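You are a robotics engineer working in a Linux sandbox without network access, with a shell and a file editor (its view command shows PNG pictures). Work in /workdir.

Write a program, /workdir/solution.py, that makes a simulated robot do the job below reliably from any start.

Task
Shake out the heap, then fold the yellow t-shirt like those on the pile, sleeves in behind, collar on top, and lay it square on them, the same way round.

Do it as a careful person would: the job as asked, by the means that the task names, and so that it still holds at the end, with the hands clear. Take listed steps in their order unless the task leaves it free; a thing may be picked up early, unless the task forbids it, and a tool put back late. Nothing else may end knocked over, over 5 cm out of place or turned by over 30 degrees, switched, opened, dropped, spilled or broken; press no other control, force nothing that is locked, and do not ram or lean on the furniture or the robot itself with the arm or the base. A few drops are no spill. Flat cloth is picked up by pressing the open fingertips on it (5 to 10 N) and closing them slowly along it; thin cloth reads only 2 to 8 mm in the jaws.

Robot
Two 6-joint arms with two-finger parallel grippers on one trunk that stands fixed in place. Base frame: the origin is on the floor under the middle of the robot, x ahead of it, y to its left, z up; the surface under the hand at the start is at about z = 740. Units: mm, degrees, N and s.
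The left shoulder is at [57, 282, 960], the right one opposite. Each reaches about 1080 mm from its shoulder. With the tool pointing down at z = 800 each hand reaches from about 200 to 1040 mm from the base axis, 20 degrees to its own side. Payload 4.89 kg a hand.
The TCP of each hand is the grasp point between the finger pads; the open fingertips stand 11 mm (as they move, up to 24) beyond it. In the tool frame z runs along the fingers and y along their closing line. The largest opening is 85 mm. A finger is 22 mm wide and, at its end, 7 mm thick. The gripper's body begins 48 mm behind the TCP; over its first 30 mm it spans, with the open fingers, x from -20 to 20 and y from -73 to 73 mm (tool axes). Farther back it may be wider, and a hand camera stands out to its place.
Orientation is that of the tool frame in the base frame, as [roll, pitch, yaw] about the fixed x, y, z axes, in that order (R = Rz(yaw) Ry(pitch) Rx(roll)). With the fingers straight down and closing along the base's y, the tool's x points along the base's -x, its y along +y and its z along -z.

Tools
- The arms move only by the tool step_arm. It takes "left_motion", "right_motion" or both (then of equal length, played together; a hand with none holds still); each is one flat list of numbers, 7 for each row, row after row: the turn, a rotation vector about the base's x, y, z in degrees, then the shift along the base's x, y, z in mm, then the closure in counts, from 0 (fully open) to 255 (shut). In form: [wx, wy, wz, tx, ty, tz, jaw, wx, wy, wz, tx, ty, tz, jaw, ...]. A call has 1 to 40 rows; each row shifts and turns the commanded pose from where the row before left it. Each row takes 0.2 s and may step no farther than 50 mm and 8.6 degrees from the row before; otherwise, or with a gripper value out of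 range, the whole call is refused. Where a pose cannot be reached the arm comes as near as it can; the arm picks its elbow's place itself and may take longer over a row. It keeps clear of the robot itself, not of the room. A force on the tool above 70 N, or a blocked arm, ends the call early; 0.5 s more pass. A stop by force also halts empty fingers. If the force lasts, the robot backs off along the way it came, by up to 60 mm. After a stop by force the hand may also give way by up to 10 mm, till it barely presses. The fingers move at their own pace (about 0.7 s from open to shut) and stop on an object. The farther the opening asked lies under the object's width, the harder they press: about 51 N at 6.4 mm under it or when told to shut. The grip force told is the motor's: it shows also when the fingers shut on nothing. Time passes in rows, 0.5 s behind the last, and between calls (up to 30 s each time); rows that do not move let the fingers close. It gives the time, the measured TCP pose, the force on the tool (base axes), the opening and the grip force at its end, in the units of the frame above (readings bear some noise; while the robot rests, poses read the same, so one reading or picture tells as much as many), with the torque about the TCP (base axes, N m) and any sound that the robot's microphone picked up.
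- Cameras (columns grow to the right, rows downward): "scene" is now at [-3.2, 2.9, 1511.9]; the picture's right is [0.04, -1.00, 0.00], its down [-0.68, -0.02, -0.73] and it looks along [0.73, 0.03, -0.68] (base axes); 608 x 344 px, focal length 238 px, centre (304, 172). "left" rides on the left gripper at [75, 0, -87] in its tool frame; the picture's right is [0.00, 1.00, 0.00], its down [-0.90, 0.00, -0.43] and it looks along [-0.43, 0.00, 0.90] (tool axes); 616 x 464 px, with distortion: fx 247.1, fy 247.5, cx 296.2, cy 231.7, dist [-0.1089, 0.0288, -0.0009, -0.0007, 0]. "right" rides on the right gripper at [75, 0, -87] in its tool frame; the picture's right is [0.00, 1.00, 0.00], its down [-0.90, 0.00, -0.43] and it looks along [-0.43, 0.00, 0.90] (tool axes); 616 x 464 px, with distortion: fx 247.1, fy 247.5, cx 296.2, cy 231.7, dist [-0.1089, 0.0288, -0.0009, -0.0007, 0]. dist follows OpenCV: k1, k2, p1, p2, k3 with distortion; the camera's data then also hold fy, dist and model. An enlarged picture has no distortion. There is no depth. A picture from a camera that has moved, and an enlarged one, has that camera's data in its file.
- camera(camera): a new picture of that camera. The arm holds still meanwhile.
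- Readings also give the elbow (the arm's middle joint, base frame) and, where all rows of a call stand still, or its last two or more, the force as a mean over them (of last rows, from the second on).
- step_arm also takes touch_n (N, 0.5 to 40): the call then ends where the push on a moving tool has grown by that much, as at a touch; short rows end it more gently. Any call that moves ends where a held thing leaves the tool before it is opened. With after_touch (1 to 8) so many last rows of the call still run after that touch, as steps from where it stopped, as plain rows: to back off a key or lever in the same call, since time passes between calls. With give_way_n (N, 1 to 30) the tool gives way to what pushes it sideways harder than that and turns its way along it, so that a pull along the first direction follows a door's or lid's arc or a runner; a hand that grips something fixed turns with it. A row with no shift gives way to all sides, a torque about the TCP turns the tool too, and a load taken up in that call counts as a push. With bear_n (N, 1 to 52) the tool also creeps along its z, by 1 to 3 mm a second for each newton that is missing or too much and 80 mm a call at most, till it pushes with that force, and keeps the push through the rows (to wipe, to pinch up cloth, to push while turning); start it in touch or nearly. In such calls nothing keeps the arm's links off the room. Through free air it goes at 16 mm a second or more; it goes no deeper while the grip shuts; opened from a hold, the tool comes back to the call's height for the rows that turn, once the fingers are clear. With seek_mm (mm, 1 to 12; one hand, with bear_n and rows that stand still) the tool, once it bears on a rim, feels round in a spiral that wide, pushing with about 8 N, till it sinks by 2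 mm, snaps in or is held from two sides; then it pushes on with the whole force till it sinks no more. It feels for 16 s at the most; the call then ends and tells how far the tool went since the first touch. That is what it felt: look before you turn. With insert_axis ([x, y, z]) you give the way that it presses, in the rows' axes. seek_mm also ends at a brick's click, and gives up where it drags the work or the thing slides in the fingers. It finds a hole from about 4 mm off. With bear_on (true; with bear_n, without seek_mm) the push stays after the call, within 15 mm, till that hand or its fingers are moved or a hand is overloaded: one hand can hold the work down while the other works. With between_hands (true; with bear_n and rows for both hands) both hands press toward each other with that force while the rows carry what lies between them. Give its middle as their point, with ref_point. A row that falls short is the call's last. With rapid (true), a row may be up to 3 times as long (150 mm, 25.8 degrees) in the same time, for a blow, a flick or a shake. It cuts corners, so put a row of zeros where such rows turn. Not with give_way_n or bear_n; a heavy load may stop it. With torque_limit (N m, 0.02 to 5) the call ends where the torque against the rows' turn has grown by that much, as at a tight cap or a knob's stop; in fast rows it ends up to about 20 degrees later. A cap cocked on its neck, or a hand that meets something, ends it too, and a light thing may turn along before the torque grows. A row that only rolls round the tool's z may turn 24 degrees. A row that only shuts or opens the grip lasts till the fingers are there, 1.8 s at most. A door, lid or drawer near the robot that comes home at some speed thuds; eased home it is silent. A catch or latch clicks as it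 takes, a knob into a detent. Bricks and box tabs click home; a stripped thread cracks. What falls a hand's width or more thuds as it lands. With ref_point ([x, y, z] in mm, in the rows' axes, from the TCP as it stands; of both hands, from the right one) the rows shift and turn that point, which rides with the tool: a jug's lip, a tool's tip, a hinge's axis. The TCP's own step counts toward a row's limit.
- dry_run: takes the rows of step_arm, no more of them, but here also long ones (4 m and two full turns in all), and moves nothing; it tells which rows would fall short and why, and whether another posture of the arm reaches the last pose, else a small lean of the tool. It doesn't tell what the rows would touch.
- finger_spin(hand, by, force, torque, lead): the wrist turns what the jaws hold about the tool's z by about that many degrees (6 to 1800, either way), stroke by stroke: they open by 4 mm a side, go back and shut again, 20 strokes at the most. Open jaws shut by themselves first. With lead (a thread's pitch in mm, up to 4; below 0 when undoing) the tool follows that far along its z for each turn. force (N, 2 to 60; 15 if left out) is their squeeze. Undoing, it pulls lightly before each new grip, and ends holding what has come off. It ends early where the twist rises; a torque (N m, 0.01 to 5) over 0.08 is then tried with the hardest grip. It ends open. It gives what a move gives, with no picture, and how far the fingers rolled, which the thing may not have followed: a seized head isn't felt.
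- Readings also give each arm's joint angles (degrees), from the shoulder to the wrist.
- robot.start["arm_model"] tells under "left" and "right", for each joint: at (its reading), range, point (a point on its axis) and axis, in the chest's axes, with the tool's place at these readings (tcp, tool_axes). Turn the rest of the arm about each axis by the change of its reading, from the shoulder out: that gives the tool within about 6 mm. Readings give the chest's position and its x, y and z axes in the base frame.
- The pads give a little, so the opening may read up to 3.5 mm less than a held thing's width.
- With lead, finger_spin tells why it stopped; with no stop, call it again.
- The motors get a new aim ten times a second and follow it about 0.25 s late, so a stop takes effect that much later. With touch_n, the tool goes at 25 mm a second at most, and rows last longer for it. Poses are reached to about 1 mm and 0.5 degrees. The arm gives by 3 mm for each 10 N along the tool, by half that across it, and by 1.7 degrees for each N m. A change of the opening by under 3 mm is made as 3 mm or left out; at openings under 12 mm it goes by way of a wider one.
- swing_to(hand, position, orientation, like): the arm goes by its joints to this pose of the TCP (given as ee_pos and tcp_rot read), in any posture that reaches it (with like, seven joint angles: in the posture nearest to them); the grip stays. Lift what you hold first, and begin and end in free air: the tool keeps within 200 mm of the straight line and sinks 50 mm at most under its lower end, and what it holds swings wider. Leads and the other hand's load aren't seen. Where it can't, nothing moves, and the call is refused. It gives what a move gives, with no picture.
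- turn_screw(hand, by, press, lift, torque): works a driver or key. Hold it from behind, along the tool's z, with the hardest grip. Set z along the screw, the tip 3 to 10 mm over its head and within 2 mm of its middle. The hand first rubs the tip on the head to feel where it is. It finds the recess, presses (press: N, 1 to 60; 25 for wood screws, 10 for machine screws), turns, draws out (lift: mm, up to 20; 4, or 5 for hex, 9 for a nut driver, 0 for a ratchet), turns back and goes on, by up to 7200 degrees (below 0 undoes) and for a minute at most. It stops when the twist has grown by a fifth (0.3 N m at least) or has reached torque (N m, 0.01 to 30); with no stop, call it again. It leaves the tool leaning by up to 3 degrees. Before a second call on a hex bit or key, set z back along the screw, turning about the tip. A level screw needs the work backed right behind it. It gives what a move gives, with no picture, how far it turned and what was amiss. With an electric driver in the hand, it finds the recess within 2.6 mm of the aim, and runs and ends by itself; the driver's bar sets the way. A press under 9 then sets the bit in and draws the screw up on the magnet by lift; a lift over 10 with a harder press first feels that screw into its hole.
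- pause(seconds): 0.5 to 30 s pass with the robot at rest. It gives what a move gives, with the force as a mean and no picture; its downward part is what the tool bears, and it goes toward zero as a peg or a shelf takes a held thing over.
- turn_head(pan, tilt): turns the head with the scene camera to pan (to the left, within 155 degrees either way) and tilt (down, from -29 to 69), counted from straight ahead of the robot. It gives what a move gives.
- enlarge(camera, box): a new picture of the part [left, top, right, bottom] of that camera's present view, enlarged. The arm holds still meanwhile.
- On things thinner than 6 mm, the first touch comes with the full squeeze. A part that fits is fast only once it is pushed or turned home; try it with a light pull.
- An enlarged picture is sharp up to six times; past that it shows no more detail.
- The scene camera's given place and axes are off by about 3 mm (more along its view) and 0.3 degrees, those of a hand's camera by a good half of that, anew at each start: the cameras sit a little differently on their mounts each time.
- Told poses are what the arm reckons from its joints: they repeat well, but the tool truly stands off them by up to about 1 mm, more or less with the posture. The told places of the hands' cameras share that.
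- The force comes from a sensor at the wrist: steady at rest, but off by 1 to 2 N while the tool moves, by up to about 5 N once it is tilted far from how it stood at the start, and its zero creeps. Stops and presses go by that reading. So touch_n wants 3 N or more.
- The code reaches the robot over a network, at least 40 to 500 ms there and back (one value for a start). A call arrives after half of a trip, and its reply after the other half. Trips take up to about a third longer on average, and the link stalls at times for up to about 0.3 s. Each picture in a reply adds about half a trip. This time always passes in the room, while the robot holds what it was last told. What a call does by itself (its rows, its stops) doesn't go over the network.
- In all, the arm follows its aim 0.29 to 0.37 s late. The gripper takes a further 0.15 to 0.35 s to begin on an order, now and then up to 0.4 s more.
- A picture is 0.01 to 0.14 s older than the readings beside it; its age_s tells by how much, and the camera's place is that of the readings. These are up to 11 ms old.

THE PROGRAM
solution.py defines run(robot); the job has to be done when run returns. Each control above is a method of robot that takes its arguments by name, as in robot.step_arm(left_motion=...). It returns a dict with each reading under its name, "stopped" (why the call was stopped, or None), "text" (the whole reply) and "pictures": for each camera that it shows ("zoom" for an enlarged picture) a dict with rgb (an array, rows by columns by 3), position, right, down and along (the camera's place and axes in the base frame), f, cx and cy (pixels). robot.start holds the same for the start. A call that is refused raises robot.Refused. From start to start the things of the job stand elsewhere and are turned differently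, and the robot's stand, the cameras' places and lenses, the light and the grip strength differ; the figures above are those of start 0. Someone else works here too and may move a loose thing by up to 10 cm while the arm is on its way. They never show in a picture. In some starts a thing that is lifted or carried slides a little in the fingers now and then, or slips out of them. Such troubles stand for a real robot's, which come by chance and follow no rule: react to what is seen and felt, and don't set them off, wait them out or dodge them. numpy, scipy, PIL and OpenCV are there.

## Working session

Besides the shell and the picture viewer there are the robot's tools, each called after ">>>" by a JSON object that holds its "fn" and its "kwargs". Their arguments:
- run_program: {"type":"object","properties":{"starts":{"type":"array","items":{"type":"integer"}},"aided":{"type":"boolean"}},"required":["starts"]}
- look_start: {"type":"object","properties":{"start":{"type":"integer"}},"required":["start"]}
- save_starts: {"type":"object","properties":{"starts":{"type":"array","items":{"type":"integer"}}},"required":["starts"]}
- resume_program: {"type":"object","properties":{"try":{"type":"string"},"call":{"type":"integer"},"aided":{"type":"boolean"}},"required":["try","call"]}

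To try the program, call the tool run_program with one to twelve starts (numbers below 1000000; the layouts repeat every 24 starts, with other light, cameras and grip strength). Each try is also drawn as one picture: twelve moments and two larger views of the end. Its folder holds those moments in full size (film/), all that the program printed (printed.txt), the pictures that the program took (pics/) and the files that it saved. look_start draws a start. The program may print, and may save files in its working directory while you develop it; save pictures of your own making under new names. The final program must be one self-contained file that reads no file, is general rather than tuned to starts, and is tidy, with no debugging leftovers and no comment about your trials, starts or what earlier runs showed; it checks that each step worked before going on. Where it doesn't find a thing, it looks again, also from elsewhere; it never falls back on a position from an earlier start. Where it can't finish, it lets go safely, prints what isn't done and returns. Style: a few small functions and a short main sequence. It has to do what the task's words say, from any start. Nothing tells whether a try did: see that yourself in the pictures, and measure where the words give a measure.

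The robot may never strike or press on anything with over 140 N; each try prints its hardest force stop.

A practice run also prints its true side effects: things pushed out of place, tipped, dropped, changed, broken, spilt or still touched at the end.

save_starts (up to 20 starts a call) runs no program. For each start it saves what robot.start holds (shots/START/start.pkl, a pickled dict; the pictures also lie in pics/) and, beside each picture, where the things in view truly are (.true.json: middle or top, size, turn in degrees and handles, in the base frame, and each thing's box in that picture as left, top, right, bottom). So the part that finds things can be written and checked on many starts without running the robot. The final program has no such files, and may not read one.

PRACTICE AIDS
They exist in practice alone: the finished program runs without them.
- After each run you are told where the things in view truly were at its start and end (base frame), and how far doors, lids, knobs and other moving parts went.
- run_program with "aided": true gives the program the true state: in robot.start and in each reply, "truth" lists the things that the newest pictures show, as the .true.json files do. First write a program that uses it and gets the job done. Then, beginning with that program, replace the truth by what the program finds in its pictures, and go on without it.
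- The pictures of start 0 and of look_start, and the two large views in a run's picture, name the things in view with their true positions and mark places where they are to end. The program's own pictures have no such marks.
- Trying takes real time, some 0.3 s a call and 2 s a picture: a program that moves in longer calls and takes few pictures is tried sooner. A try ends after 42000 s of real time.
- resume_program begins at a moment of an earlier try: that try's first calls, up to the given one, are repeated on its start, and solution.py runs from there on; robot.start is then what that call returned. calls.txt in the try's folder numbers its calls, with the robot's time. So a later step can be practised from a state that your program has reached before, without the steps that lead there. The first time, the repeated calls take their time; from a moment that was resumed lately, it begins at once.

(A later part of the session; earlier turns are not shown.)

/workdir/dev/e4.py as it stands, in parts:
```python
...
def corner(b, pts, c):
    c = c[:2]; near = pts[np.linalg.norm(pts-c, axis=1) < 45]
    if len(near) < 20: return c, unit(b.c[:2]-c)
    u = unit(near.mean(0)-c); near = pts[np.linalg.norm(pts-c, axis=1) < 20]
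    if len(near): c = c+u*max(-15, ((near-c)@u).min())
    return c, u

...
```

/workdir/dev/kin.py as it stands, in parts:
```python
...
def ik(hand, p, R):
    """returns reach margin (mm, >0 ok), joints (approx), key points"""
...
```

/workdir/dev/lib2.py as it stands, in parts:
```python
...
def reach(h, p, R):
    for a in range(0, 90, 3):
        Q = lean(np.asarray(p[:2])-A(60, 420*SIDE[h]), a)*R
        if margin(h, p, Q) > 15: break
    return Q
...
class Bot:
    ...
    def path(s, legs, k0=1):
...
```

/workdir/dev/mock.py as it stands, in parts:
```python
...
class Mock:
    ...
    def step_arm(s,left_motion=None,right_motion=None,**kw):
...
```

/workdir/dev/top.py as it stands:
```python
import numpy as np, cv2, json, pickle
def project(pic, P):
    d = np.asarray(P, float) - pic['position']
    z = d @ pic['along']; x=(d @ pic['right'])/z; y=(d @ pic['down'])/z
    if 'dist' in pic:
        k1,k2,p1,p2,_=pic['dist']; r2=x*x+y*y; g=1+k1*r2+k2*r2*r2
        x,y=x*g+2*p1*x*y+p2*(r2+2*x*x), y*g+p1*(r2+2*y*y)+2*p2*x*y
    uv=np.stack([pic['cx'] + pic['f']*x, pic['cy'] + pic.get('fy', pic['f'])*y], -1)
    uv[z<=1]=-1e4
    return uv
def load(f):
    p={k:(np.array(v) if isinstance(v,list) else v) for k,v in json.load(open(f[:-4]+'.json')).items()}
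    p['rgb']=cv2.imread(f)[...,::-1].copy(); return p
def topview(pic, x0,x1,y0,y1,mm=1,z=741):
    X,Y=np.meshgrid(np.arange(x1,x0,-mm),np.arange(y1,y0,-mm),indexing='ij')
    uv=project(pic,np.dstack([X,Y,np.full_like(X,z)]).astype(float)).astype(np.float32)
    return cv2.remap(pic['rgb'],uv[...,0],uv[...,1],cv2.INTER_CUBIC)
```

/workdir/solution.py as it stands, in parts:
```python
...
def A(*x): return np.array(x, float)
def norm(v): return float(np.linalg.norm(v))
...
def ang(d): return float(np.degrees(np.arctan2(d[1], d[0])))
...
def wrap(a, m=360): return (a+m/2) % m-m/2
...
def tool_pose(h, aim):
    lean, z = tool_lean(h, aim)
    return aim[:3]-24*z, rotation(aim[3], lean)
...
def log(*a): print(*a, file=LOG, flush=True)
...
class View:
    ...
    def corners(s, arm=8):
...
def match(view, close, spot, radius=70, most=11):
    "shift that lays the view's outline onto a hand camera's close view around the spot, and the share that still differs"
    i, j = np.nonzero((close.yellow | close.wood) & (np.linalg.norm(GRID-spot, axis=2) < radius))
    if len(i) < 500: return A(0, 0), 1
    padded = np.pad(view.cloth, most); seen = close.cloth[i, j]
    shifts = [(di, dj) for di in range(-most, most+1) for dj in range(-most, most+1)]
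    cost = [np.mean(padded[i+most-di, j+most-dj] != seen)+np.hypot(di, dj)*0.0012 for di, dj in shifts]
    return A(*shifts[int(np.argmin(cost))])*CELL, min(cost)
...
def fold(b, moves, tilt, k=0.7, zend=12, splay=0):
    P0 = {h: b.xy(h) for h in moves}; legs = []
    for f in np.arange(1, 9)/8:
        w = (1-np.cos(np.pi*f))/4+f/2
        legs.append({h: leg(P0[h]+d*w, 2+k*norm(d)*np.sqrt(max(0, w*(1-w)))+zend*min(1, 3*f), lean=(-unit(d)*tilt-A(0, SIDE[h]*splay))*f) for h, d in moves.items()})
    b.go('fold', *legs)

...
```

View /workdir/dev/s.png

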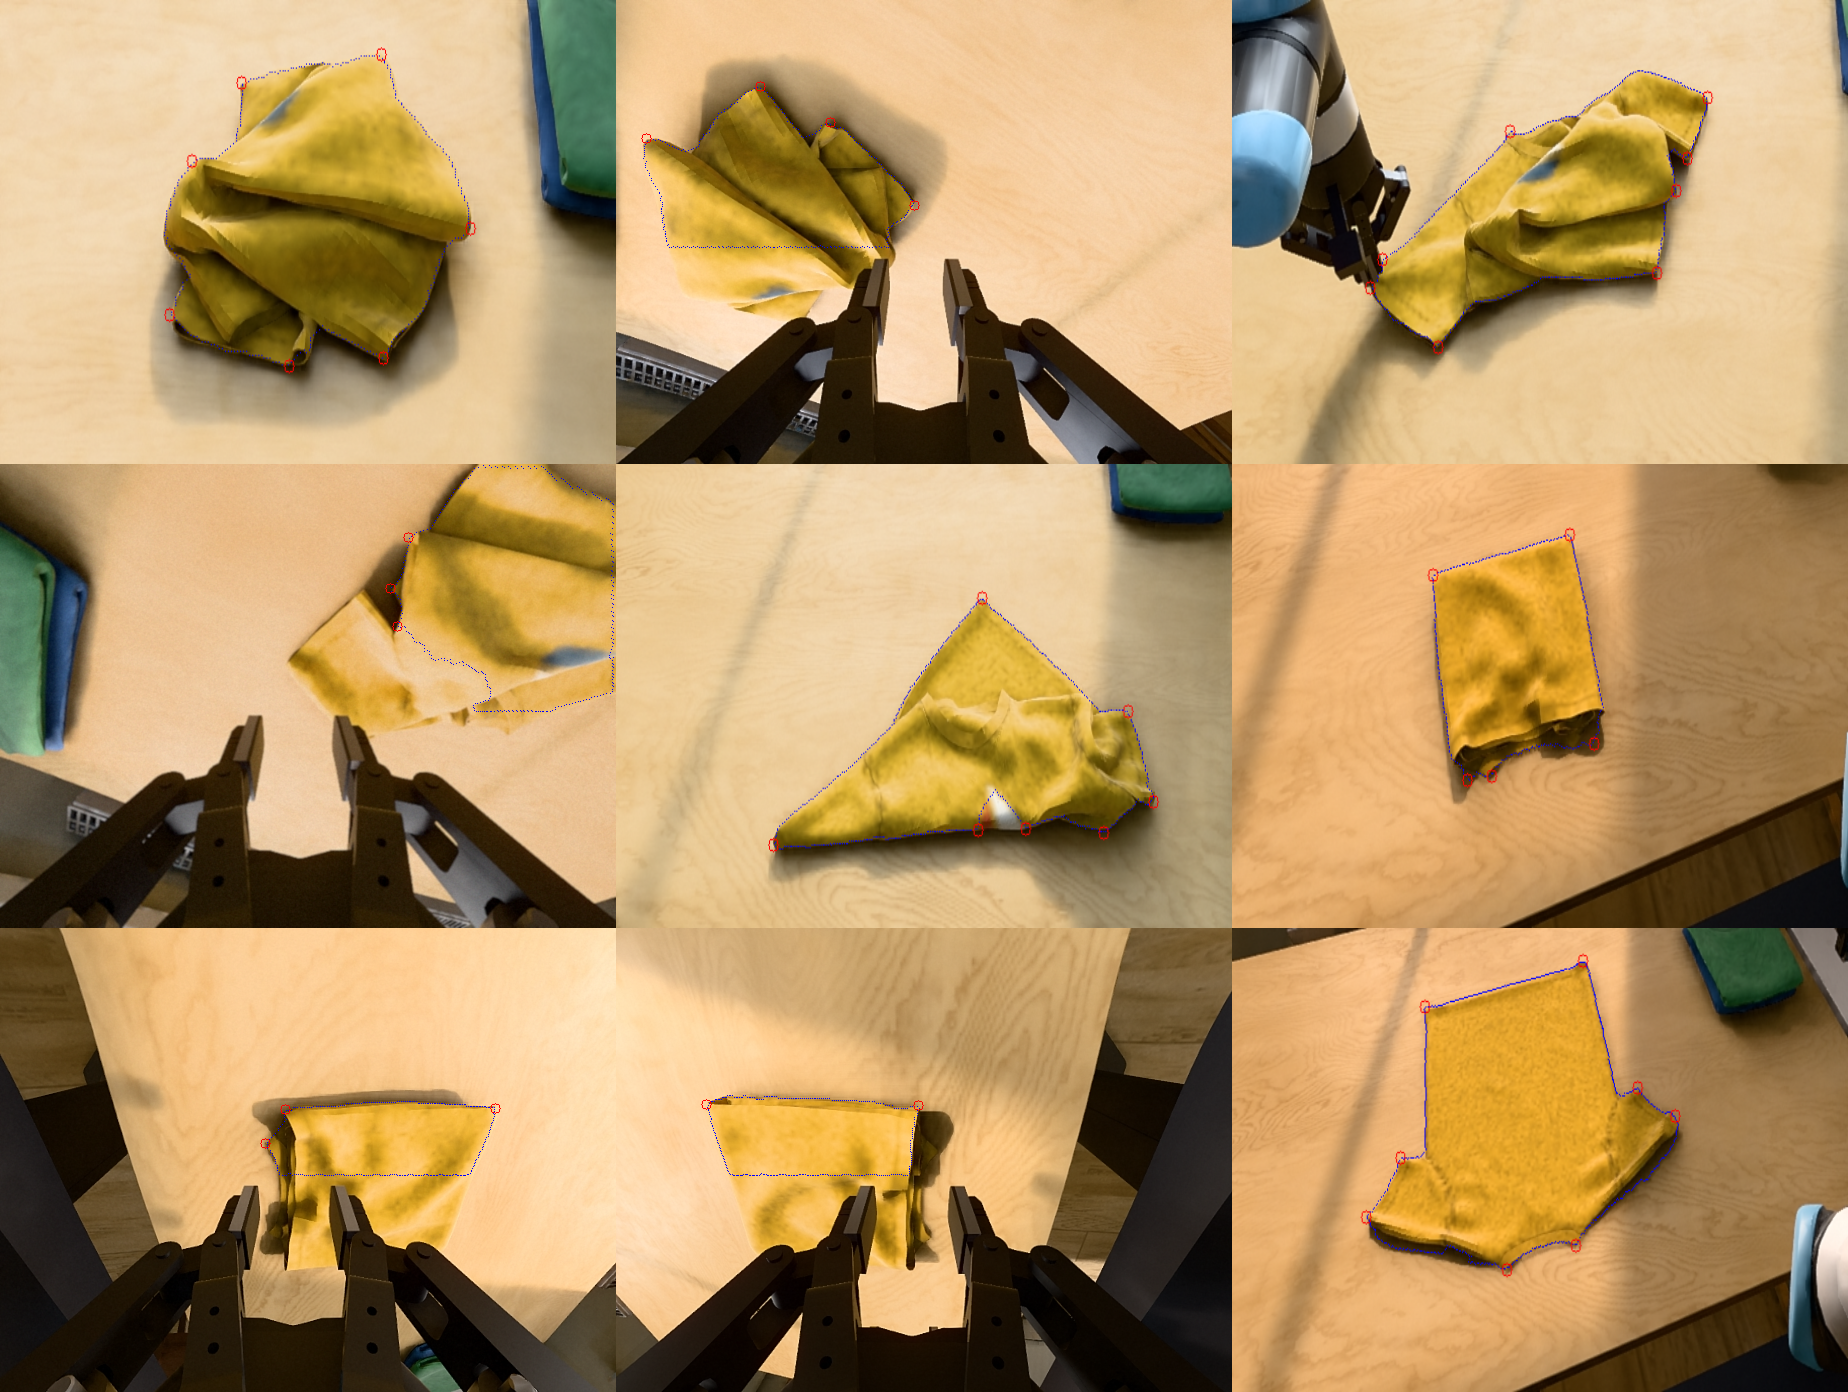

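```bash
cd /workdir; grep -n '!!' runs/01[01]_*/log.txt | cut -c1-220; grep -B1 -A3 'near the other' runs/011_start7/log.txt | cut -c1-330; cat > /tmp/cross.py <<'E'
import sys, os; sys.path[:0]=['/workdir','/workdir/dev']; os.chdir('/tmp')
from solution import *
from kin import ik
import json
def parts(h,aim):
    p,R=tool_pose(h,A(*aim)); m,j,k=ik(h,p,R); n=k['n']
    off=lambda q,d: q-n*d
    E,W1,W=k['E'],k['W1'],k['W']
    return dict(fore=(off(E,10),W1+n*124), w1=(W1+n*124,W1), w2=(W1,W), tool=(W,p-48*k['z']))
def seg(a,b):
    t=np.linspace(0,1,25)[:,None]; P=a[0]+(a[1]-a[0])*t; Q=b[0]+(b[1]-b[0])*t
    return np.linalg.norm(P[:,None]-Q[None],axis=2).min()
def clear(l,r):
    L,R=parts('left',l),parts('right',r)
    return min((round(seg(L[a],R[b])),a,b) for a in L for b in R)
if __name__=='__main__':
  for name,l,r in [('8 hover',[786,266,840,-3,0,0,32],[481,362,840,-3,0,0,32]),('8 low',[786,266,741,-3,0,0,32],[481,362,741,-3,0,0,32]),
                 ('8 s2 hover',[462,-124,840,-3,0,0,32],[773,-44,840,-3,0,0,32]),('8 end1',[780,152,752,-3,2,50,0],[467,85,752,-3,2,50,0]),('8 end2',[479,173,755,-3,-3,-50,0],[777,58,755,-3,-3,-50,0])]:
    print(name,clear(l,r))
  for dx in (0,25,50):
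    for Y in (0,30,60,90,119):
      print(dx,Y,[clear([786+dx,Y+152,zl,0,0,0,32],[478+dx,Y+245,zr,0,0,0,32])[0] for zl,zr in((840,840),(741,741),(900,820),(840,741))],[clear([465+dx,Y-238,zl,0,0,0,32],[775+dx,Y-158,zr,0,0,0,32])[0] for zr,zl in((840,840),(741,741),(900,820),(840,741))])
  for s in range(24):
    t=json.load(open(f'/workdir/shots/{s}/pics/000_scene.true.json'))['things'][0]
    print(s,round(ang(A(*t['own_corners'][3][:2])-t['centre'][:2])),end='; ')
E
python3 /tmp/cross.py
```

```text
runs/011_start7/log.txt:38:   !! stopped in row 8 (left hand): the arm was blocked (arm near the other arm); the commanded pose is now the measured one 'time: 60.0\nleft_ee_pos: [758.9, 282.2, 874.1]\nleft_tcp_rot: [-179
runs/011_start7/log.txt:67:   !! None 'time: 102.3\nleft_ee_pos: [370.1, 191.3, 802.9]\nleft_tcp_rot: [138.8, 4.6, 87.7]\nleft_wrist_force: [-1.0, -1.1, -1.6]\nleft_moment: [0.11, -0.27, 0.04]\nleft_finger_gap: 27.8\nlef
runs/011_start8/log.txt:66:   !! None 'time: 106.0\nleft_ee_pos: [378.9, 196.3, 798.9]\nleft_tcp_rot: [138.2, 4.7, 86.2]\nleft_wrist_force: [-2.2, 0.2, -1.9]\nleft_moment: [-0.05, -0.38, 0.01]\nleft_finger_gap: 28.1\nlef
over[8] t=60.0 w=936 | l [785, 266, 840, -3, 0, 0, 32] d[-26.1, 16.0, 10.1] F[1.1, 1.7, -2.4] gap 31.8 gf 0.1 | r [481, 368, 840, -3, 0, 0, 32] d[-2.7, -61.4, 12.8] F[0.8, 1.1, -1.1] gap 31.4 gf 0.1
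   !! stopped in row 8 (left hand): the arm was blocked (arm near the other arm); the commanded pose is now the measured one 'time: 60.0\nleft_ee_pos: [758.9, 282.2, 874.1]\nleft_tcp_rot: [-179.9, -0.8, 177.6]\nleft_wrist_force: [1.1, 1.7, -2.4]\nleft_moment: [-0.17, 0.07, -0.01]\nleft_finger_gap: 31.8\nleft_gripper_force: 0.1\n
  match left [-2. -6.] 0.014
  match right [ 4. -4.] 0.007
down[4] t=62.2 w=949 | l [783, 260, 741, -3, 0, 0, 32] d[-0.4, -2.0, 2.4] F[0.2, -0.4, 0.1] gap 31.8 gf 0.1 | r [485, 364, 741, -3, 0, 0, 32] d[-1.0, -2.3, 1.3] F[-0.1, 0.1, -0.1] gap 31.4 gf 0.0
8 hover (100, 'fore', 'tool')
8 low (130, 'fore', 'tool')
8 s2 hover (162, 'tool', 'fore')
8 end1 (249, 'w1', 'tool')
8 end2 (229, 'tool', 'w1')
0 0 [123, 149, 163, 198] [134, 159, 173, 206]
0 30 [117, 144, 160, 195] [141, 165, 178, 210]
0 60 [111, 140, 156, 192] [149, 170, 182, 213]
0 90 [106, 136, 153, 189] [156, 175, 187, 217]
0 119 [101, 132, 150, 186] [163, 180, 191, 220]
25 0 [115, 140, 154, 190] [127, 151, 165, 199]
25 30 [109, 136, 151, 187] [134, 156, 169, 202]
25 60 [103, 131, 148, 184] [141, 161, 174, 205]
25 90 [97, 127, 145, 182] [148, 167, 178, 208]
25 119 [93, 124, 143, 180] [155, 171, 182, 210]
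50 0 [106, 130, 144, 180] [119, 142, 156, 190]
50 30 [100, 126, 141, 178] [126, 147, 160, 193]
50 60 [94, 122, 139, 176] [133, 152, 164, 195]
50 90 [89, 118, 137, 174] [140, 157, 167, 198]
50 119 [93, 117, 138, 174] [148, 162, 171, 200]
0 118; 1 135; 2 88; 3 96; 4 109; 5 114; 6 102; 7 123; 8 94; 9 126; 10 95; 11 134; 12 135; 13 129; 14 124; 15 100; 16 126; 17 102; 18 128; 19 122; 20 87; 21 104; 22 119; 23 124; 
```

```bash
cd /workdir; cat > /tmp/ev.py <<'E'
import sys, os, glob, re; sys.path[:0]=['/workdir','/workdir/dev']; os.chdir('/tmp')
from solution import *
from top import load
for d in sorted(glob.glob('/workdir/runs/01[01]_*')):
    P=sorted(f for f in glob.glob(d+'/pics/*.png') if not os.path.basename(f).startswith('000'))
    L=open(d+'/log.txt').read()
    truth=re.findall(r'TRUTH (?:heap|dragged) ABCD (\[\[.*?\]\])',L)
    hands=[i for i,f in enumerate(P) if 'zoom' not in f][:2]; off=A(0,0); out=d[-11:]
    for n,i in enumerate(hands):
        T=A(*eval(truth[n])[3-n][:2])
        v=View(load(P[i-1]),3,off); c=View(load(P[i]),rows=250)
        e,u=min(v.corners(),key=lambda k:norm(k[0]-T)); p,w=min(c.corners(),key=lambda k:norm(k[0]-e))
        out+=f' | scene {(e-T).round()} corner {(p-T).round()} da {round(wrap(ang(w)-ang(u)))}'
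        for r in (45,70):
            s,cost=match(v,c,e,r); out+=f' m{r} {(e+s-T).round()} {cost:.2f}'
        off=off+s
    print(out)
v=View(load('/workdir/runs/011_start16/pics/013_right.png'),rows=250)
for name,f in (('g','011_start16/pics/013_right'),('s','011_start3/pics/079_right'),('z','011_start3/pics/076_zoom')):
    pic=load(f'/workdir/runs/{f}.png'); rgb=cv2.GaussianBlur(pic['rgb'].astype(np.float32),(0,0),0.8)
    r,g,b=rgb[:250].reshape(-1,3).T; wood=(r+g+b>300)&(r>1.2*b)&(b>0.6*g)&(r>g); med=np.median(rgb[:250].reshape(-1,3)[wood],0); print(med)
    r,g,b=(rgb*A(215,190,150)/med).transpose(2,0,1)
    k=(2*g-r-b); hue=60*(g-b)/np.maximum(r-b,1)
    im=np.hstack([pic['rgb'][...,::-1],cv2.applyColorMap(np.clip(k*5,0,255).astype(np.uint8),cv2.COLORMAP_JET),cv2.applyColorMap(np.clip((hue-30)*8.5,0,255).astype(np.uint8),cv2.COLORMAP_JET)])
    cv2.imwrite(f'/tmp/{name}.png',cv2.resize(im,(1650,414)))
cv2.imwrite('/workdir/dev/s.png',np.vstack([cv2.imread(f'/tmp/{n}.png') for n in 'gsz']))
E
python3 /tmp/ev.py
```

```text
010_start10 | scene [ 3. -4.] corner [-6.  6.] da 11 m45 [-1.  4.] 0.03 m70 [1. 2.] 0.02 | scene [-4. -9.] corner [-10.  -8.] da 5 m45 [-14.  -7.] 0.02 m70 [-14.  -5.] 0.02
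010_start12 | scene [-1.  6.] corner [-9.  3.] da 9 m45 [-5.  4.] 0.02 m70 [-5.  4.] 0.01 | scene [-7. -6.] corner [ -3. -10.] da 1 m45 [-5. -8.] 0.02 m70 [-5. -8.] 0.01
010_start14 | scene [-6. 10.] corner [-7.  3.] da 12 m45 [-0.  6.] 0.02 m70 [-0.  4.] 0.02 | scene [-5. -7.] corner [-5. -7.] da 0 m45 [-5. -7.] 0.01 m70 [-5. -7.] 0.01
010_start17 | scene [4. 4.] corner [-10.   4.] da 15 m45 [-4.  4.] 0.01 m70 [-4.  4.] 0.01 | scene [-6. -6.] corner [-6. -7.] da -7 m45 [-4. -4.] 0.02 m70 [-4. -4.] 0.01
010_start20 | scene [1. 9.] corner [-6.  5.] da 4 m45 [-3.  5.] 0.02 m70 [-3.  5.] 0.01 | scene [ 1. -7.] corner [-5. -6.] da -2 m45 [-3. -3.] 0.02 m70 [-1. -3.] 0.02
010_start23 | scene [9. 3.] corner [-8.  2.] da 28 m45 [11.  3.] 0.03 m70 [9. 3.] 0.02 | scene [-5. -7.] corner [-8. -9.] da 3 m45 [-13.  -7.] 0.02 m70 [-13.  -7.] 0.01
/011_start1 | scene [-5.  3.] corner [-9. -1.] da 8 m45 [-5.  1.] 0.02 m70 [-5.  1.] 0.01 | scene [ -0. -14.] corner [  0. -12.] da 19 m45 [ -6. -18.] 0.01 m70 [ -6. -16.] 0.01
011_start16 | scene [-6.  6.] corner [-6.  5.] da 8 m45 [-2.  6.] 0.02 m70 [-2.  6.] 0.01 | scene [-0. -3.] corner [-82.  59.] da 30 m45 [-22.  19.] 0.07 m70 [-22.  19.] 0.16
011_start22 | scene [-12.  -2.] corner [-6.  2.] da -6 m45 [-8.  0.] 0.02 m70 [-8.  0.] 0.01 | scene [-0. -9.] corner [ -2. -13.] da -4 m45 [ -2. -11.] 0.01 m70 [ -2. -11.] 0.01
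/011_start3 | scene [5. 5.] corner [-4.  4.] da 12 m45 [1. 3.] 0.01 m70 [3. 3.] 0.01 | scene [ 3. -9.] corner [-3. -7.] da -3 m45 [-5. -5.] 0.02 m70 [-3. -3.] 0.02
/011_start7 | scene [ 7. -2.] corner [-7.  1.] da 1 m45 [-5.  0.] 0.04 m70 [-5.  0.] 0.02 | scene [  2. -12.] corner [ -2. -10.] da 1 m45 [ -4. -10.] 0.01 m70 [ -4. -10.] 0.01
/011_start8 | scene [0. 4.] corner [-8.  4.] da 4 m45 [-6.  4.] 0.02 m70 [-6.  4.] 0.01 | scene [-8. -9.] corner [-8. -9.] da 2 m45 [-8. -7.] 0.01 m70 [-8. -7.] 0.01
[234.08736 190.30801 139.05501]
[212.59167  172.81604  116.722115]
[216.9895  164.39655 105.16812]
```

View /workdir/dev/s.png

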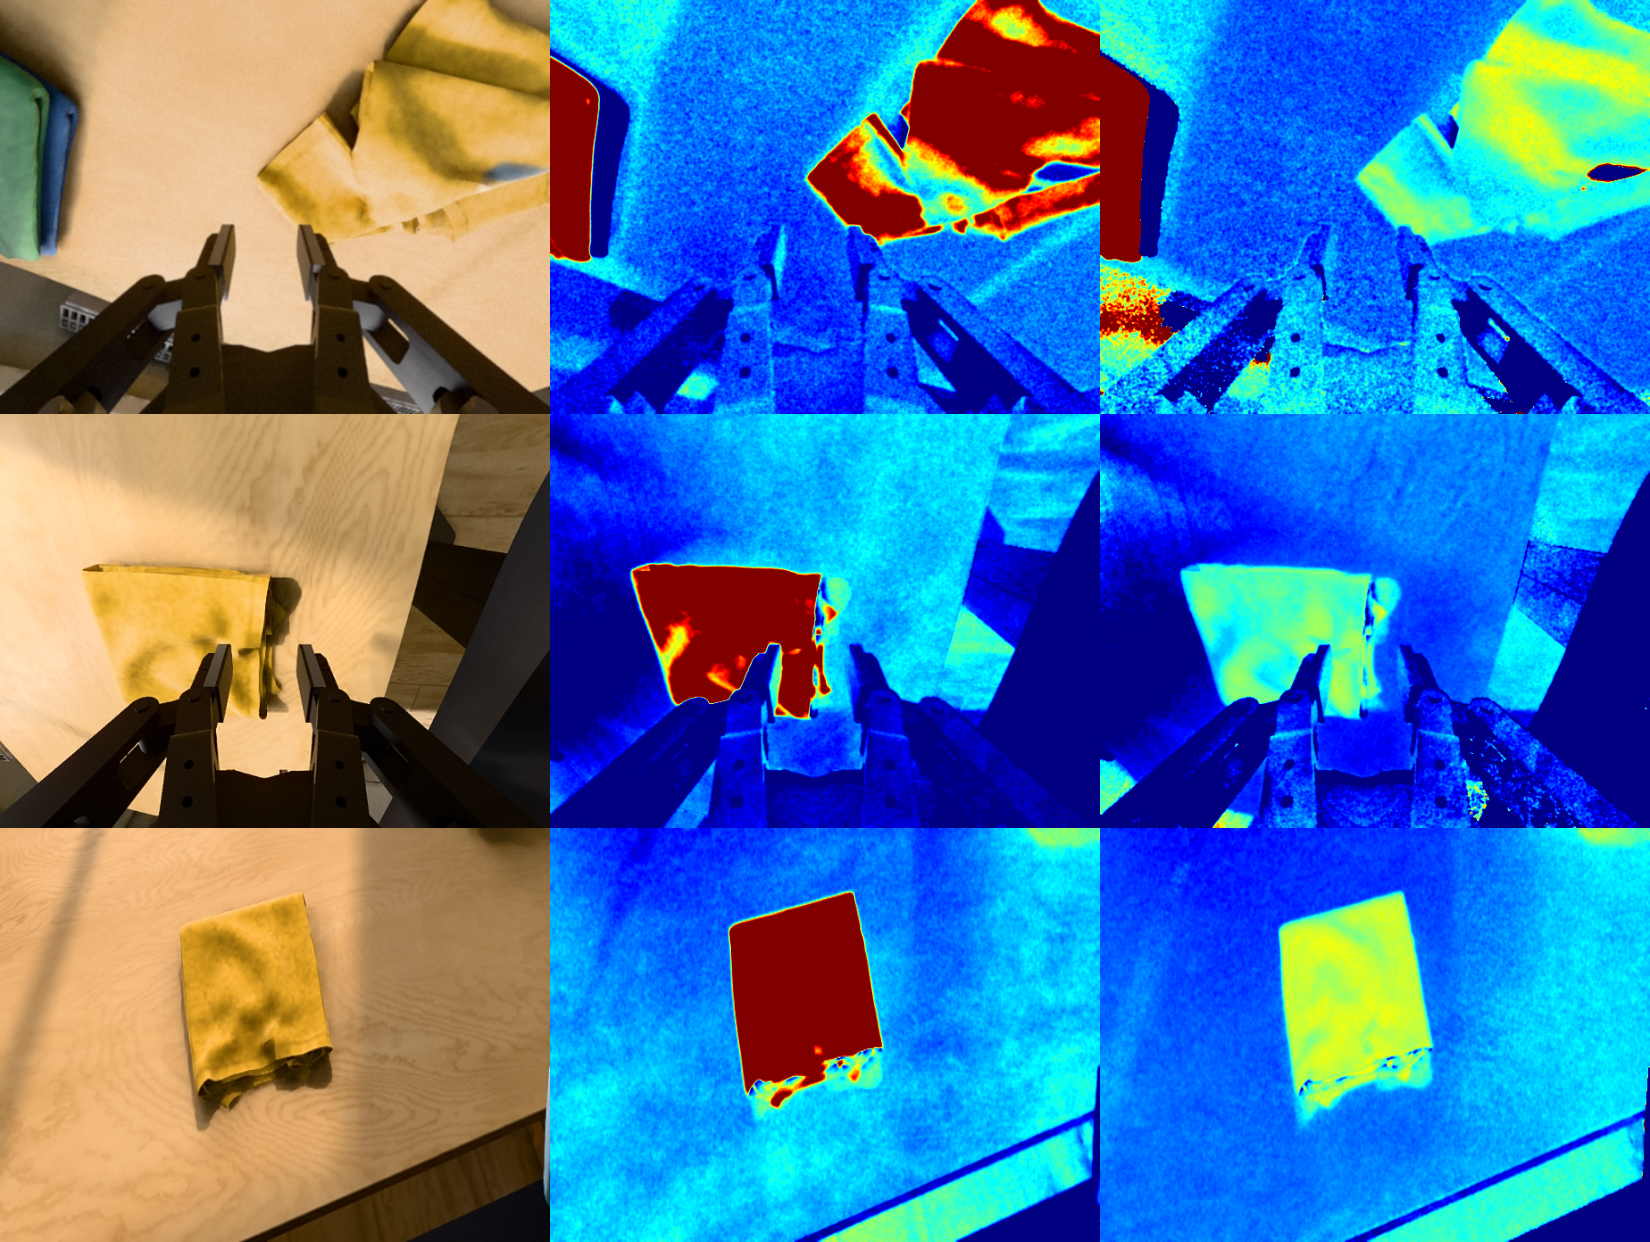

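```bash
cd /workdir; grep -h match runs/01[01]_*/log.txt | sed 's/.*\[\(.*\)\] \(0\.[0-9]*\).*/\1 \2/' | awk '{printf "%s,%s:%s ", $1,$2,$3}' | cut -c1-2500; echo; grep -h "'width'" runs/01[01]_*/log.txt | grep -v centre | sed 's/np.float64//g' | python3 -c "
import sys,re
for l in sys.stdin:
    g=lambda k: float(re.search(k+r\"': \(?([-\d.]+)\",l).group(1))
    print(round(g('width')),round(g('length')),round(g('fill'),2),end=' | ')
"; python3 - <<'E'
import pickle
s=pickle.load(open('/workdir/shots/8/start.pkl','rb')); print([k for k in s]); print(s['head pan, tilt']); print({k:(v if k!='rgb' else v.shape) for k,v in s['pictures']['left'].items()})
E
```

```text
-6.,6.:0.015 -8.,4.:0.022 0.,0.:0.007 -2.,0.:0.005 0.,0.:0.003 -4.,2.:0.014 0.,-2.:0.005 2.,2.:0.014 2.,-4.:0.015 0.,-4.:0.009 4.,4.:0.022 2.,-2.:0.006 -2.,-2.:0.009 -2.,-4.:0.017 0.,0.:0.008 4.,-2.:0.009 0.,0.:0.006 -2.,2.:0.011 -2.,-2.:0.013 match,right:[0. 4.,2.:0.009 6.,4.:0.011 4.,-6.:0.014 0.,-4.:0.017 4.,-2.:0.01 4.,0.:0.01 0.,2.:0.008 -2.,-2.:0.014 -4.,-6.:0.024 -6.,0.:0.011 4.,0.:0.011 0.,6.:0.017 -8.,2.:0.012 -10.,2.:0.017 2.,-2.:0.006 2.,-4.:0.011 2.,2.:0.006 -2.,2.:0.006 -4.,0.:0.013 -2.,2.:0.015 4.,-2.:0.013 2.,4.:0.018 -4.,-2.:0.011 -4.,-4.:0.022 -2.,-2.:0.013 0.,0.:0.01 0.,2.:0.008 2.,0.:0.015 -2.,0.:0.008 -4.,0.:0.018 4.,-2.:0.013 2.,2.:0.014 -6.,-2.:0.015 -8.,-2.:0.023 4.,-4.:0.015 2.,0.:0.011 -2.,2.:0.011 0.,0.:0.007 2.,2.:0.006 -2.,2.:0.011 -6.,-4.:0.018 -8.,-2.:0.015 12.,0.:0.013 8.,4.:0.014 0.,-2.:0.008 0.,-2.:0.017 0.,-4.:0.009 2.,-2.:0.008 -2.,2.:0.014 0.,2.:0.006 -2.,0.:0.013 0.,0.:0.009 4.,0.:0.008 6.,0.:0.018 2.,4.:0.014 4.,0.:0.018 -2.,2.:0.01 -2.,-4.:0.008 4.,-2.:0.012 2.,0.:0.005 -2.,2.:0.026 -6.,0.:0.021 2.,-2.:0.022 6.,-2.:0.018 0.,-4.:0.023 4.,-2.:0.01 -8.,-2.:0.012 -8.,-2.:0.018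 4.,0.:0.009 6.,2.:0.015 -2.,0.:0.011 2.,0.:0.016 -6.,-2.:0.028 -6.,2.:0.019 6.,-4.:0.031 22.,0.:0.033 -12.,4.:0.016 -12.,4.:0.022 -2.,-6.:0.014 4.,-4.:0.007 0.,4.:0.012 -2.,4.:0.008 -4.,-2.:0.014 -2.,2.:0.016 -6.,22.:0.126 0.,2.:0.019 -4.,4.:0.012 -4.,-2.:0.016 0.,0.:0.008 0.,0.:0.005 -2.,0.:0.01 0.,2.:0.005 -2.,0.:0.022 -4.,-4.:0.024 4.,16.:0.061 8.,-2.:0.018 

322 325 0.97 | 320 439 0.94 | 322 417 0.95 | 252 434 0.92 | 189 437 0.9 | 220 230 0.91 | 323 334 0.97 | 320 442 0.95 | 259 445 0.94 | 193 450 0.94 | 189 325 0.93 | 322 321 0.96 | 322 441 0.95 | 260 444 0.92 | 188 452 0.85 | 205 228 0.92 | 320 327 0.95 | 318 441 0.94 | 249 445 0.95 | 188 445 0.96 | 184 231 0.96 | 321 321 0.97 | 319 442 0.96 | 248 444 0.95 | 187 447 0.95 | 188 230 0.96 | 325 332 0.96 | 323 449 0.96 | 323 430 0.96 | 259 435 0.94 | 187 441 0.94 | 185 223 0.98 | 324 323 0.96 | 320 444 0.96 | 250 446 0.94 | 186 446 0.95 | 189 241 0.97 | 291 359 0.85 | 320 324 0.95 | 322 443 0.96 | 252 445 0.95 | 186 450 0.92 | 189 235 0.96 | 192 239 0.96 | 323 335 0.97 | 324 443 0.95 | 253 446 0.94 | 188 448 0.94 | 190 239 0.98 | 322 324 0.96 | 322 446 0.94 | 252 447 0.96 | 186 450 0.95 | 188 233 0.97 | 322 326 0.97 | 320 443 0.96 | 249 448 0.94 | 186 450 0.95 | 190 236 0.98 | ['stopped', 'text', 'time', 'left_ee_pos', 'left_tcp_rot', 'left_wrist_force', 'left_moment', 'left_finger_gap', 'left_gripper_force', 'left_joint angles', 'left_elbow', 'right_ee_pos', 'right_tcp_rot', 'right_wrist_force', 'right_moment', 'right_finger_gap', 'right_gripper_force', 'right_joint angles', 'right_elbow', 'chest position', 'chest axes', 'head pan, tilt', 'pictures', 'arm_model']
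[6.2, 46.3]
{'position': array([ 523.1,  240.9, 1080.7]), 'right': array([-0.0028,  1.    , -0.0018]), 'down': array([0.9029, 0.0033, 0.4298]), 'along': array([ 4.298e-01, -4.000e-04, -9.029e-01]), 'f': 247.1, 'cx': 296.2, 'cy': 231.7, 'fy': 247.5, 'dist': array([-0.1089,  0.0288, -0.0009, -0.0007,  0.    ]), 'model': 'radial', 'age_s': 0.048, 'rgb': (464, 616, 3)}
```

```bash
cd /workdir; cat > dev/main.py <<'E'
"""Shake out a t-shirt, fold it like those on the pile and lay it on them.

The shirt is spread face down with its collar toward the robot. Its sides are folded in, its hem is
laid on the collar, and the packet is turned over onto the pile. A look after each step tells whether
it worked. Units are mm and degrees; heights count from the table.
"""
from contextlib import suppress

import cv2
import numpy as np
from scipy import ndimage
from scipy.spatial.transform import Rotation

TABLE = 740.0
HANDS = ('left', 'right')
SIDE = {'left': 1, 'right': -1}
CROSSWISE = {'left': -90, 'right': 90}  # yaws that close the jaws along x, hand cameras outward
FINGERTIP = 24                          # how far the shut fingers stand beyond the TCP
RAPID = 120                             # step of a row through free air
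HEM_SHORT = 20                          # how far from the collar's tips the hem is laid
LEAN_AT_PILE = 35                       # how far the left hand may lean to reach over the pile
LEAN_SHORT = 25
PULL_DEEP = 42
CELL = 2.0                              # pitch of the grid that pictures are laid onto
GRID = np.dstack(np.meshgrid(np.arange(140, 1160, CELL), np.arange(-760, 760, CELL), indexing='ij'))


class Trouble(Exception):
    """A step cannot go on."""


# ---------------------------------------------------------------- plane geometry

def vec(*values):
    return np.array(values, float)


def norm(v):
    return float(np.linalg.norm(v))


def unit(v):
    return v / max(norm(v), 1e-9)


def left_of(direction):
    return vec(-direction[1], direction[0])


def angle_of(direction):
    return float(np.degrees(np.arctan2(direction[1], direction[0])))


def heading(angle):
    return vec(np.cos(np.radians(angle)), np.sin(np.radians(angle)))


# ---------------------------------------------------------------- arms

def aim(xy=None, z=None, yaw=None, lean=None, gap=None):
    """Fingertip place, yaw, lean of the fingers toward x and y, and opening; what is left out stays."""
    values = np.full(7, np.nan)
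    for where, value in zip((slice(0, 2), 2, 3, slice(4, 6), 6), (xy, z, yaw, lean, gap)):
        if value is not None:
            values[where] = value
    return values


def parked(hand):
    return aim((430, 470 * SIDE[hand]), 260, 0, (0, 0))


def abreast(centre, half, z, axis=(1, 0), lean_back=0):
    """Aims for both hands on either side of the centre, their jaws closing along the axis."""
    return {hand: aim(centre + left_of(axis) * SIDE[hand] * half, z, angle_of(axis) + CROSSWISE[hand],
                      vec(*axis) * -lean_back) for hand in HANDS}


def finger_axis(lean):
    tilt = np.radians(norm(lean))
    return vec(*unit(lean) * np.sin(tilt), -np.cos(tilt))


def orientation(yaw, lean):
    upright = Rotation.from_euler('xyz', [180, 0, 180 + yaw], degrees=True)
    return Rotation.from_rotvec([lean[1], -lean[0], 0], degrees=True) * upright


def arm_root(hand):
    return vec(60, 420 * SIDE[hand], 960 - TABLE)


def in_reach(hand, tip, lean):
    """Whether the wrist stays clear of its shoulder and the elbow keeps a bend."""
    fingers = finger_axis(lean)
    wrist = tip - 266 * fingers - arm_root(hand)
    if norm(wrist[:2]) < 300:
        return False
    plane = heading(angle_of(wrist) + SIDE[hand] * np.degrees(np.arcsin(134 / norm(wrist[:2]))))
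    forearm_end = wrist - 100 * unit(np.cross(fingers, vec(*left_of(plane), 0)))
    return np.hypot(forearm_end[:2] @ plane, forearm_end[2]) < 804


def reachable_lean(hand, goal):
    """The lean nearest to the one asked for with which the arm reaches the goal."""
    out, asked = unit(goal[:2] - arm_root(hand)[:2]), goal[4:6]
    for change in sorted(range(-40, int(66 - asked @ out)), key=abs):
        along = asked @ out + change
        room = np.sqrt(max(0, max(55, norm(asked)) ** 2 - along ** 2))
        lean = out * along + left_of(out) * np.clip(asked @ left_of(out), -room, room)
        if in_reach(hand, goal[:3], lean):
            break
    return lean


def tool_pose(hand, goal):
    lean = reachable_lean(hand, goal)
    return goal[:3] + vec(0, 0, TABLE) - FINGERTIP * finger_axis(lean), orientation(goal[3], lean)


def steps_between(poses, goals):
    """Each hand's turn and shift from one tool pose to another."""
    return {hand: vec(*(turn * poses[hand][1].inv()).as_rotvec(degrees=True), *(place - poses[hand][0]))
            for hand, (place, turn) in goals.items()}


def row_count(steps, most_mm, most_degrees):
    return int(np.ceil(max(1, *(max(norm(step[:3]) / most_degrees, norm(step[3:]) / most_mm)
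                                for step in steps.values()))))


class Bot:
    """The robot, moved by aims."""

    def __init__(self, robot):
        self.robot, self.state = robot, robot.start
        self.scene = robot.start['pictures']['scene']
        self.scene_error = vec(0, 0)  # what the hand cameras add to places seen by the scene camera
        self.aims = {hand: vec(*self.measured(hand), self.gap(hand)) for hand in HANDS}

    def pose(self, hand):
        return vec(*self.state[hand + '_ee_pos']), Rotation.from_euler('xyz', self.state[hand + '_tcp_rot'], True)

    def measured(self, hand):
        place, turn = self.pose(hand)
        fingers = turn.apply([0, 0, 1])
        lean = unit(fingers[:2]) * np.degrees(np.arccos(min(1, -fingers[2])))
        yaw = (orientation(0, lean).inv() * turn).as_rotvec(degrees=True)[2]
        return vec(*(place + FINGERTIP * fingers - vec(0, 0, TABLE)), -yaw, *lean)

    def xy(self, hand):
        return self.aims[hand][:2].copy()

    def gap(self, hand):
        return self.state[hand + '_finger_gap']

    def span(self):
        return norm(self.xy('left') - self.xy('right'))

    def rows(self, legs, step):
        """The rows that lead through the legs, and the aims at their end."""
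        aims = {hand: self.aims[hand] for hand in HANDS if any(hand in leg for leg in legs)}
        poses = {hand: self.pose(hand) for hand in aims}
        rows = {hand: [] for hand in aims}
        most_mm, most_degrees = (49.5, 8.5) if step < 50 else (149, 25.5)
        for leg in legs:
            goals = {hand: np.where(np.isnan(leg.get(hand, aim())), old, leg.get(hand, aim()))
                     for hand, old in aims.items()}
            whole = steps_between(poses, {hand: tool_pose(hand, goal) for hand, goal in goals.items()})
            count = row_count(whole, min(step, most_mm * 0.97), most_degrees * 0.95)
            for share in np.arange(1, count + 1) / count:
                next_poses = {hand: tool_pose(hand, old + (goals[hand] - old) * share) for hand, old in aims.items()}
                steps, poses = steps_between(poses, next_poses), next_poses
                parts = row_count(steps, most_mm, most_degrees)
                for hand in aims:
                    closure = int(np.clip(round(255 - 3 * goals[hand][6]), 0, 255))
                    rows[hand] += [[*(steps[hand] / parts).tolist(), closure]] * parts
            aims = goals
        return rows, aims

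    def move(self, *legs, step=49, **options):
        """Go through the legs, each a dict of aims by hand. Unless told to stop at a touch, it must arrive."""
        rows, aims = self.rows(legs, step)
        if step > 50:
            options['rapid'] = True
        for first in range(0, max(map(len, rows.values())), 40):
            motions = {hand + '_motion': sum(some[first:first + 40], []) for hand, some in rows.items()}
            self.state = self.robot.step_arm(**motions, **options)
            if self.state['stopped']:
                break
        arrived = not self.state['stopped'] and all(norm(self.measured(hand)[:3] - aims[hand][:3]) < 25 for hand in aims)
        for hand, goal in aims.items():
            known = 3 if arrived else 6
            self.aims[hand] = vec(*self.measured(hand)[:known], *goal[known:])
        if not arrived and 'touch_n' not in options:
            raise Trouble(self.state['stopped'] or 'an arm fell short')

    def picture(self, hand):
        return self.robot.camera(camera=hand)['pictures'][hand]

    def enlarge(self, low, high):
        """An enlarged picture of the table between two corners."""
        pixels = project(self.scene, [(x, y, TABLE) for x in (low[0], high[0]) for y in (low[1], high[1])])
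        size = self.scene['rgb'].shape[1::-1]
        box = [*np.clip(pixels.min(0), 0, vec(*size) - 20), *np.clip(pixels.max(0), 20, size)]
        return self.robot.enlarge(camera='scene', box=[int(edge) for edge in box])['pictures']['zoom']

    def turn_head(self, pan):
        self.state = self.robot.turn_head(pan=pan, tilt=self.state['head pan, tilt'][1])
        self.scene = self.picture('scene')


# ---------------------------------------------------------------- seeing

def project(picture, points):
    """Pixel coordinates of points in the base frame."""
    rays = np.asarray(points, float) - picture['position']
    depth = np.maximum(rays @ picture['along'], 1)
    x, y = rays @ picture['right'] / depth, rays @ picture['down'] / depth
    k1, k2 = picture.get('dist', (0, 0))[:2]
    r2 = np.minimum(x * x + y * y, 4)
    scale = 1 + k1 * r2 + k2 * r2 * r2
    return np.stack([picture['cx'] + picture['f'] * x * scale,
                     picture['cy'] + picture.get('fy', picture['f']) * y * scale], -1)


def main_patch(mask, bridge=1):
    """The largest patch of a mask together with those within some cells of it, holes filled."""
    labels, count = ndimage.label(ndimage.binary_dilation(mask, iterations=bridge))
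    if count:
        mask = mask & (labels == np.argmax(np.bincount(labels[mask])))
    return ndimage.binary_fill_holes(ndimage.binary_closing(mask, iterations=3))


class View:
    """A picture laid onto the table's grid at some height and sorted by colour."""

    def __init__(self, picture, height=3, error=(0, 0)):
        pixels = project(picture, np.dstack([GRID - error, np.full(GRID.shape[:2], TABLE + height)]))
        u, v = pixels.clip(-9, 9999).astype(np.float32).transpose(2, 0, 1)
        rgb = picture['rgb'].astype(np.float32)
        if 'dist' in picture:
            rgb = rgb[:250]  # a hand camera sees its own fingers below this row
        self.seen = (u >= 1) & (v >= 1) & (u < rgb.shape[1] - 2) & (v < rgb.shape[0] - 2)
        r, g, b = rgb.transpose(2, 0, 1)
        table = rgb[(r + g + b > 300) & (r > 1.2 * b) & (b > 0.6 * g) & (r > g)]
        balance = vec(215, 190, 150) / np.median(table, 0) if len(table) > 500 else 1
        r, g, b = (cv2.remap(cv2.GaussianBlur(rgb, (0, 0), 0.8), u, v, cv2.INTER_LINEAR) * balance).transpose(2, 0, 1)
        tint = 2 * g - r - b
        self.yellow = ndimage.binary_opening(
            self.seen & (tint > np.minimum(30, 0.2 * (g + 60))) & (r > 0.93 * g) & (g > 1.33 * b))
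        self.wood = self.seen & (tint < 25) & (r > 1.2 * b) & (r > g) & (r > 110)
        self.green = ndimage.binary_opening(self.seen & (g > 1.15 * r + 4) & (g > 0.97 * b), iterations=2)
        self.cloth = main_patch(self.yellow, 5)
        self.points = GRID[self.cloth]

    def corners(self, arm=8):
        """The corners of the shirt's outline, each with the direction into the cloth."""
        found = []
        for outline in cv2.findContours(self.cloth.astype(np.uint8), cv2.RETR_EXTERNAL, cv2.CHAIN_APPROX_NONE)[0]:
            if len(outline) < 6 * arm:
                continue
            j, i = outline[:, 0].T
            points = ndimage.gaussian_filter1d(GRID[i, j], 1, axis=0, mode='wrap')
            chords = np.array([np.roll(points, shift, 0) - points for shift in (arm, -arm)])
            chords /= np.linalg.norm(chords, axis=2, keepdims=True).clip(1e-6)
            inward = chords.sum(0)
            probes = np.round((points + 4 * inward - GRID[0, 0]) / CELL).astype(int).T
            convex = ndimage.map_coordinates(self.cloth, probes, order=0)
            sharp = np.where(convex, chords.prod(0).sum(1), -1)
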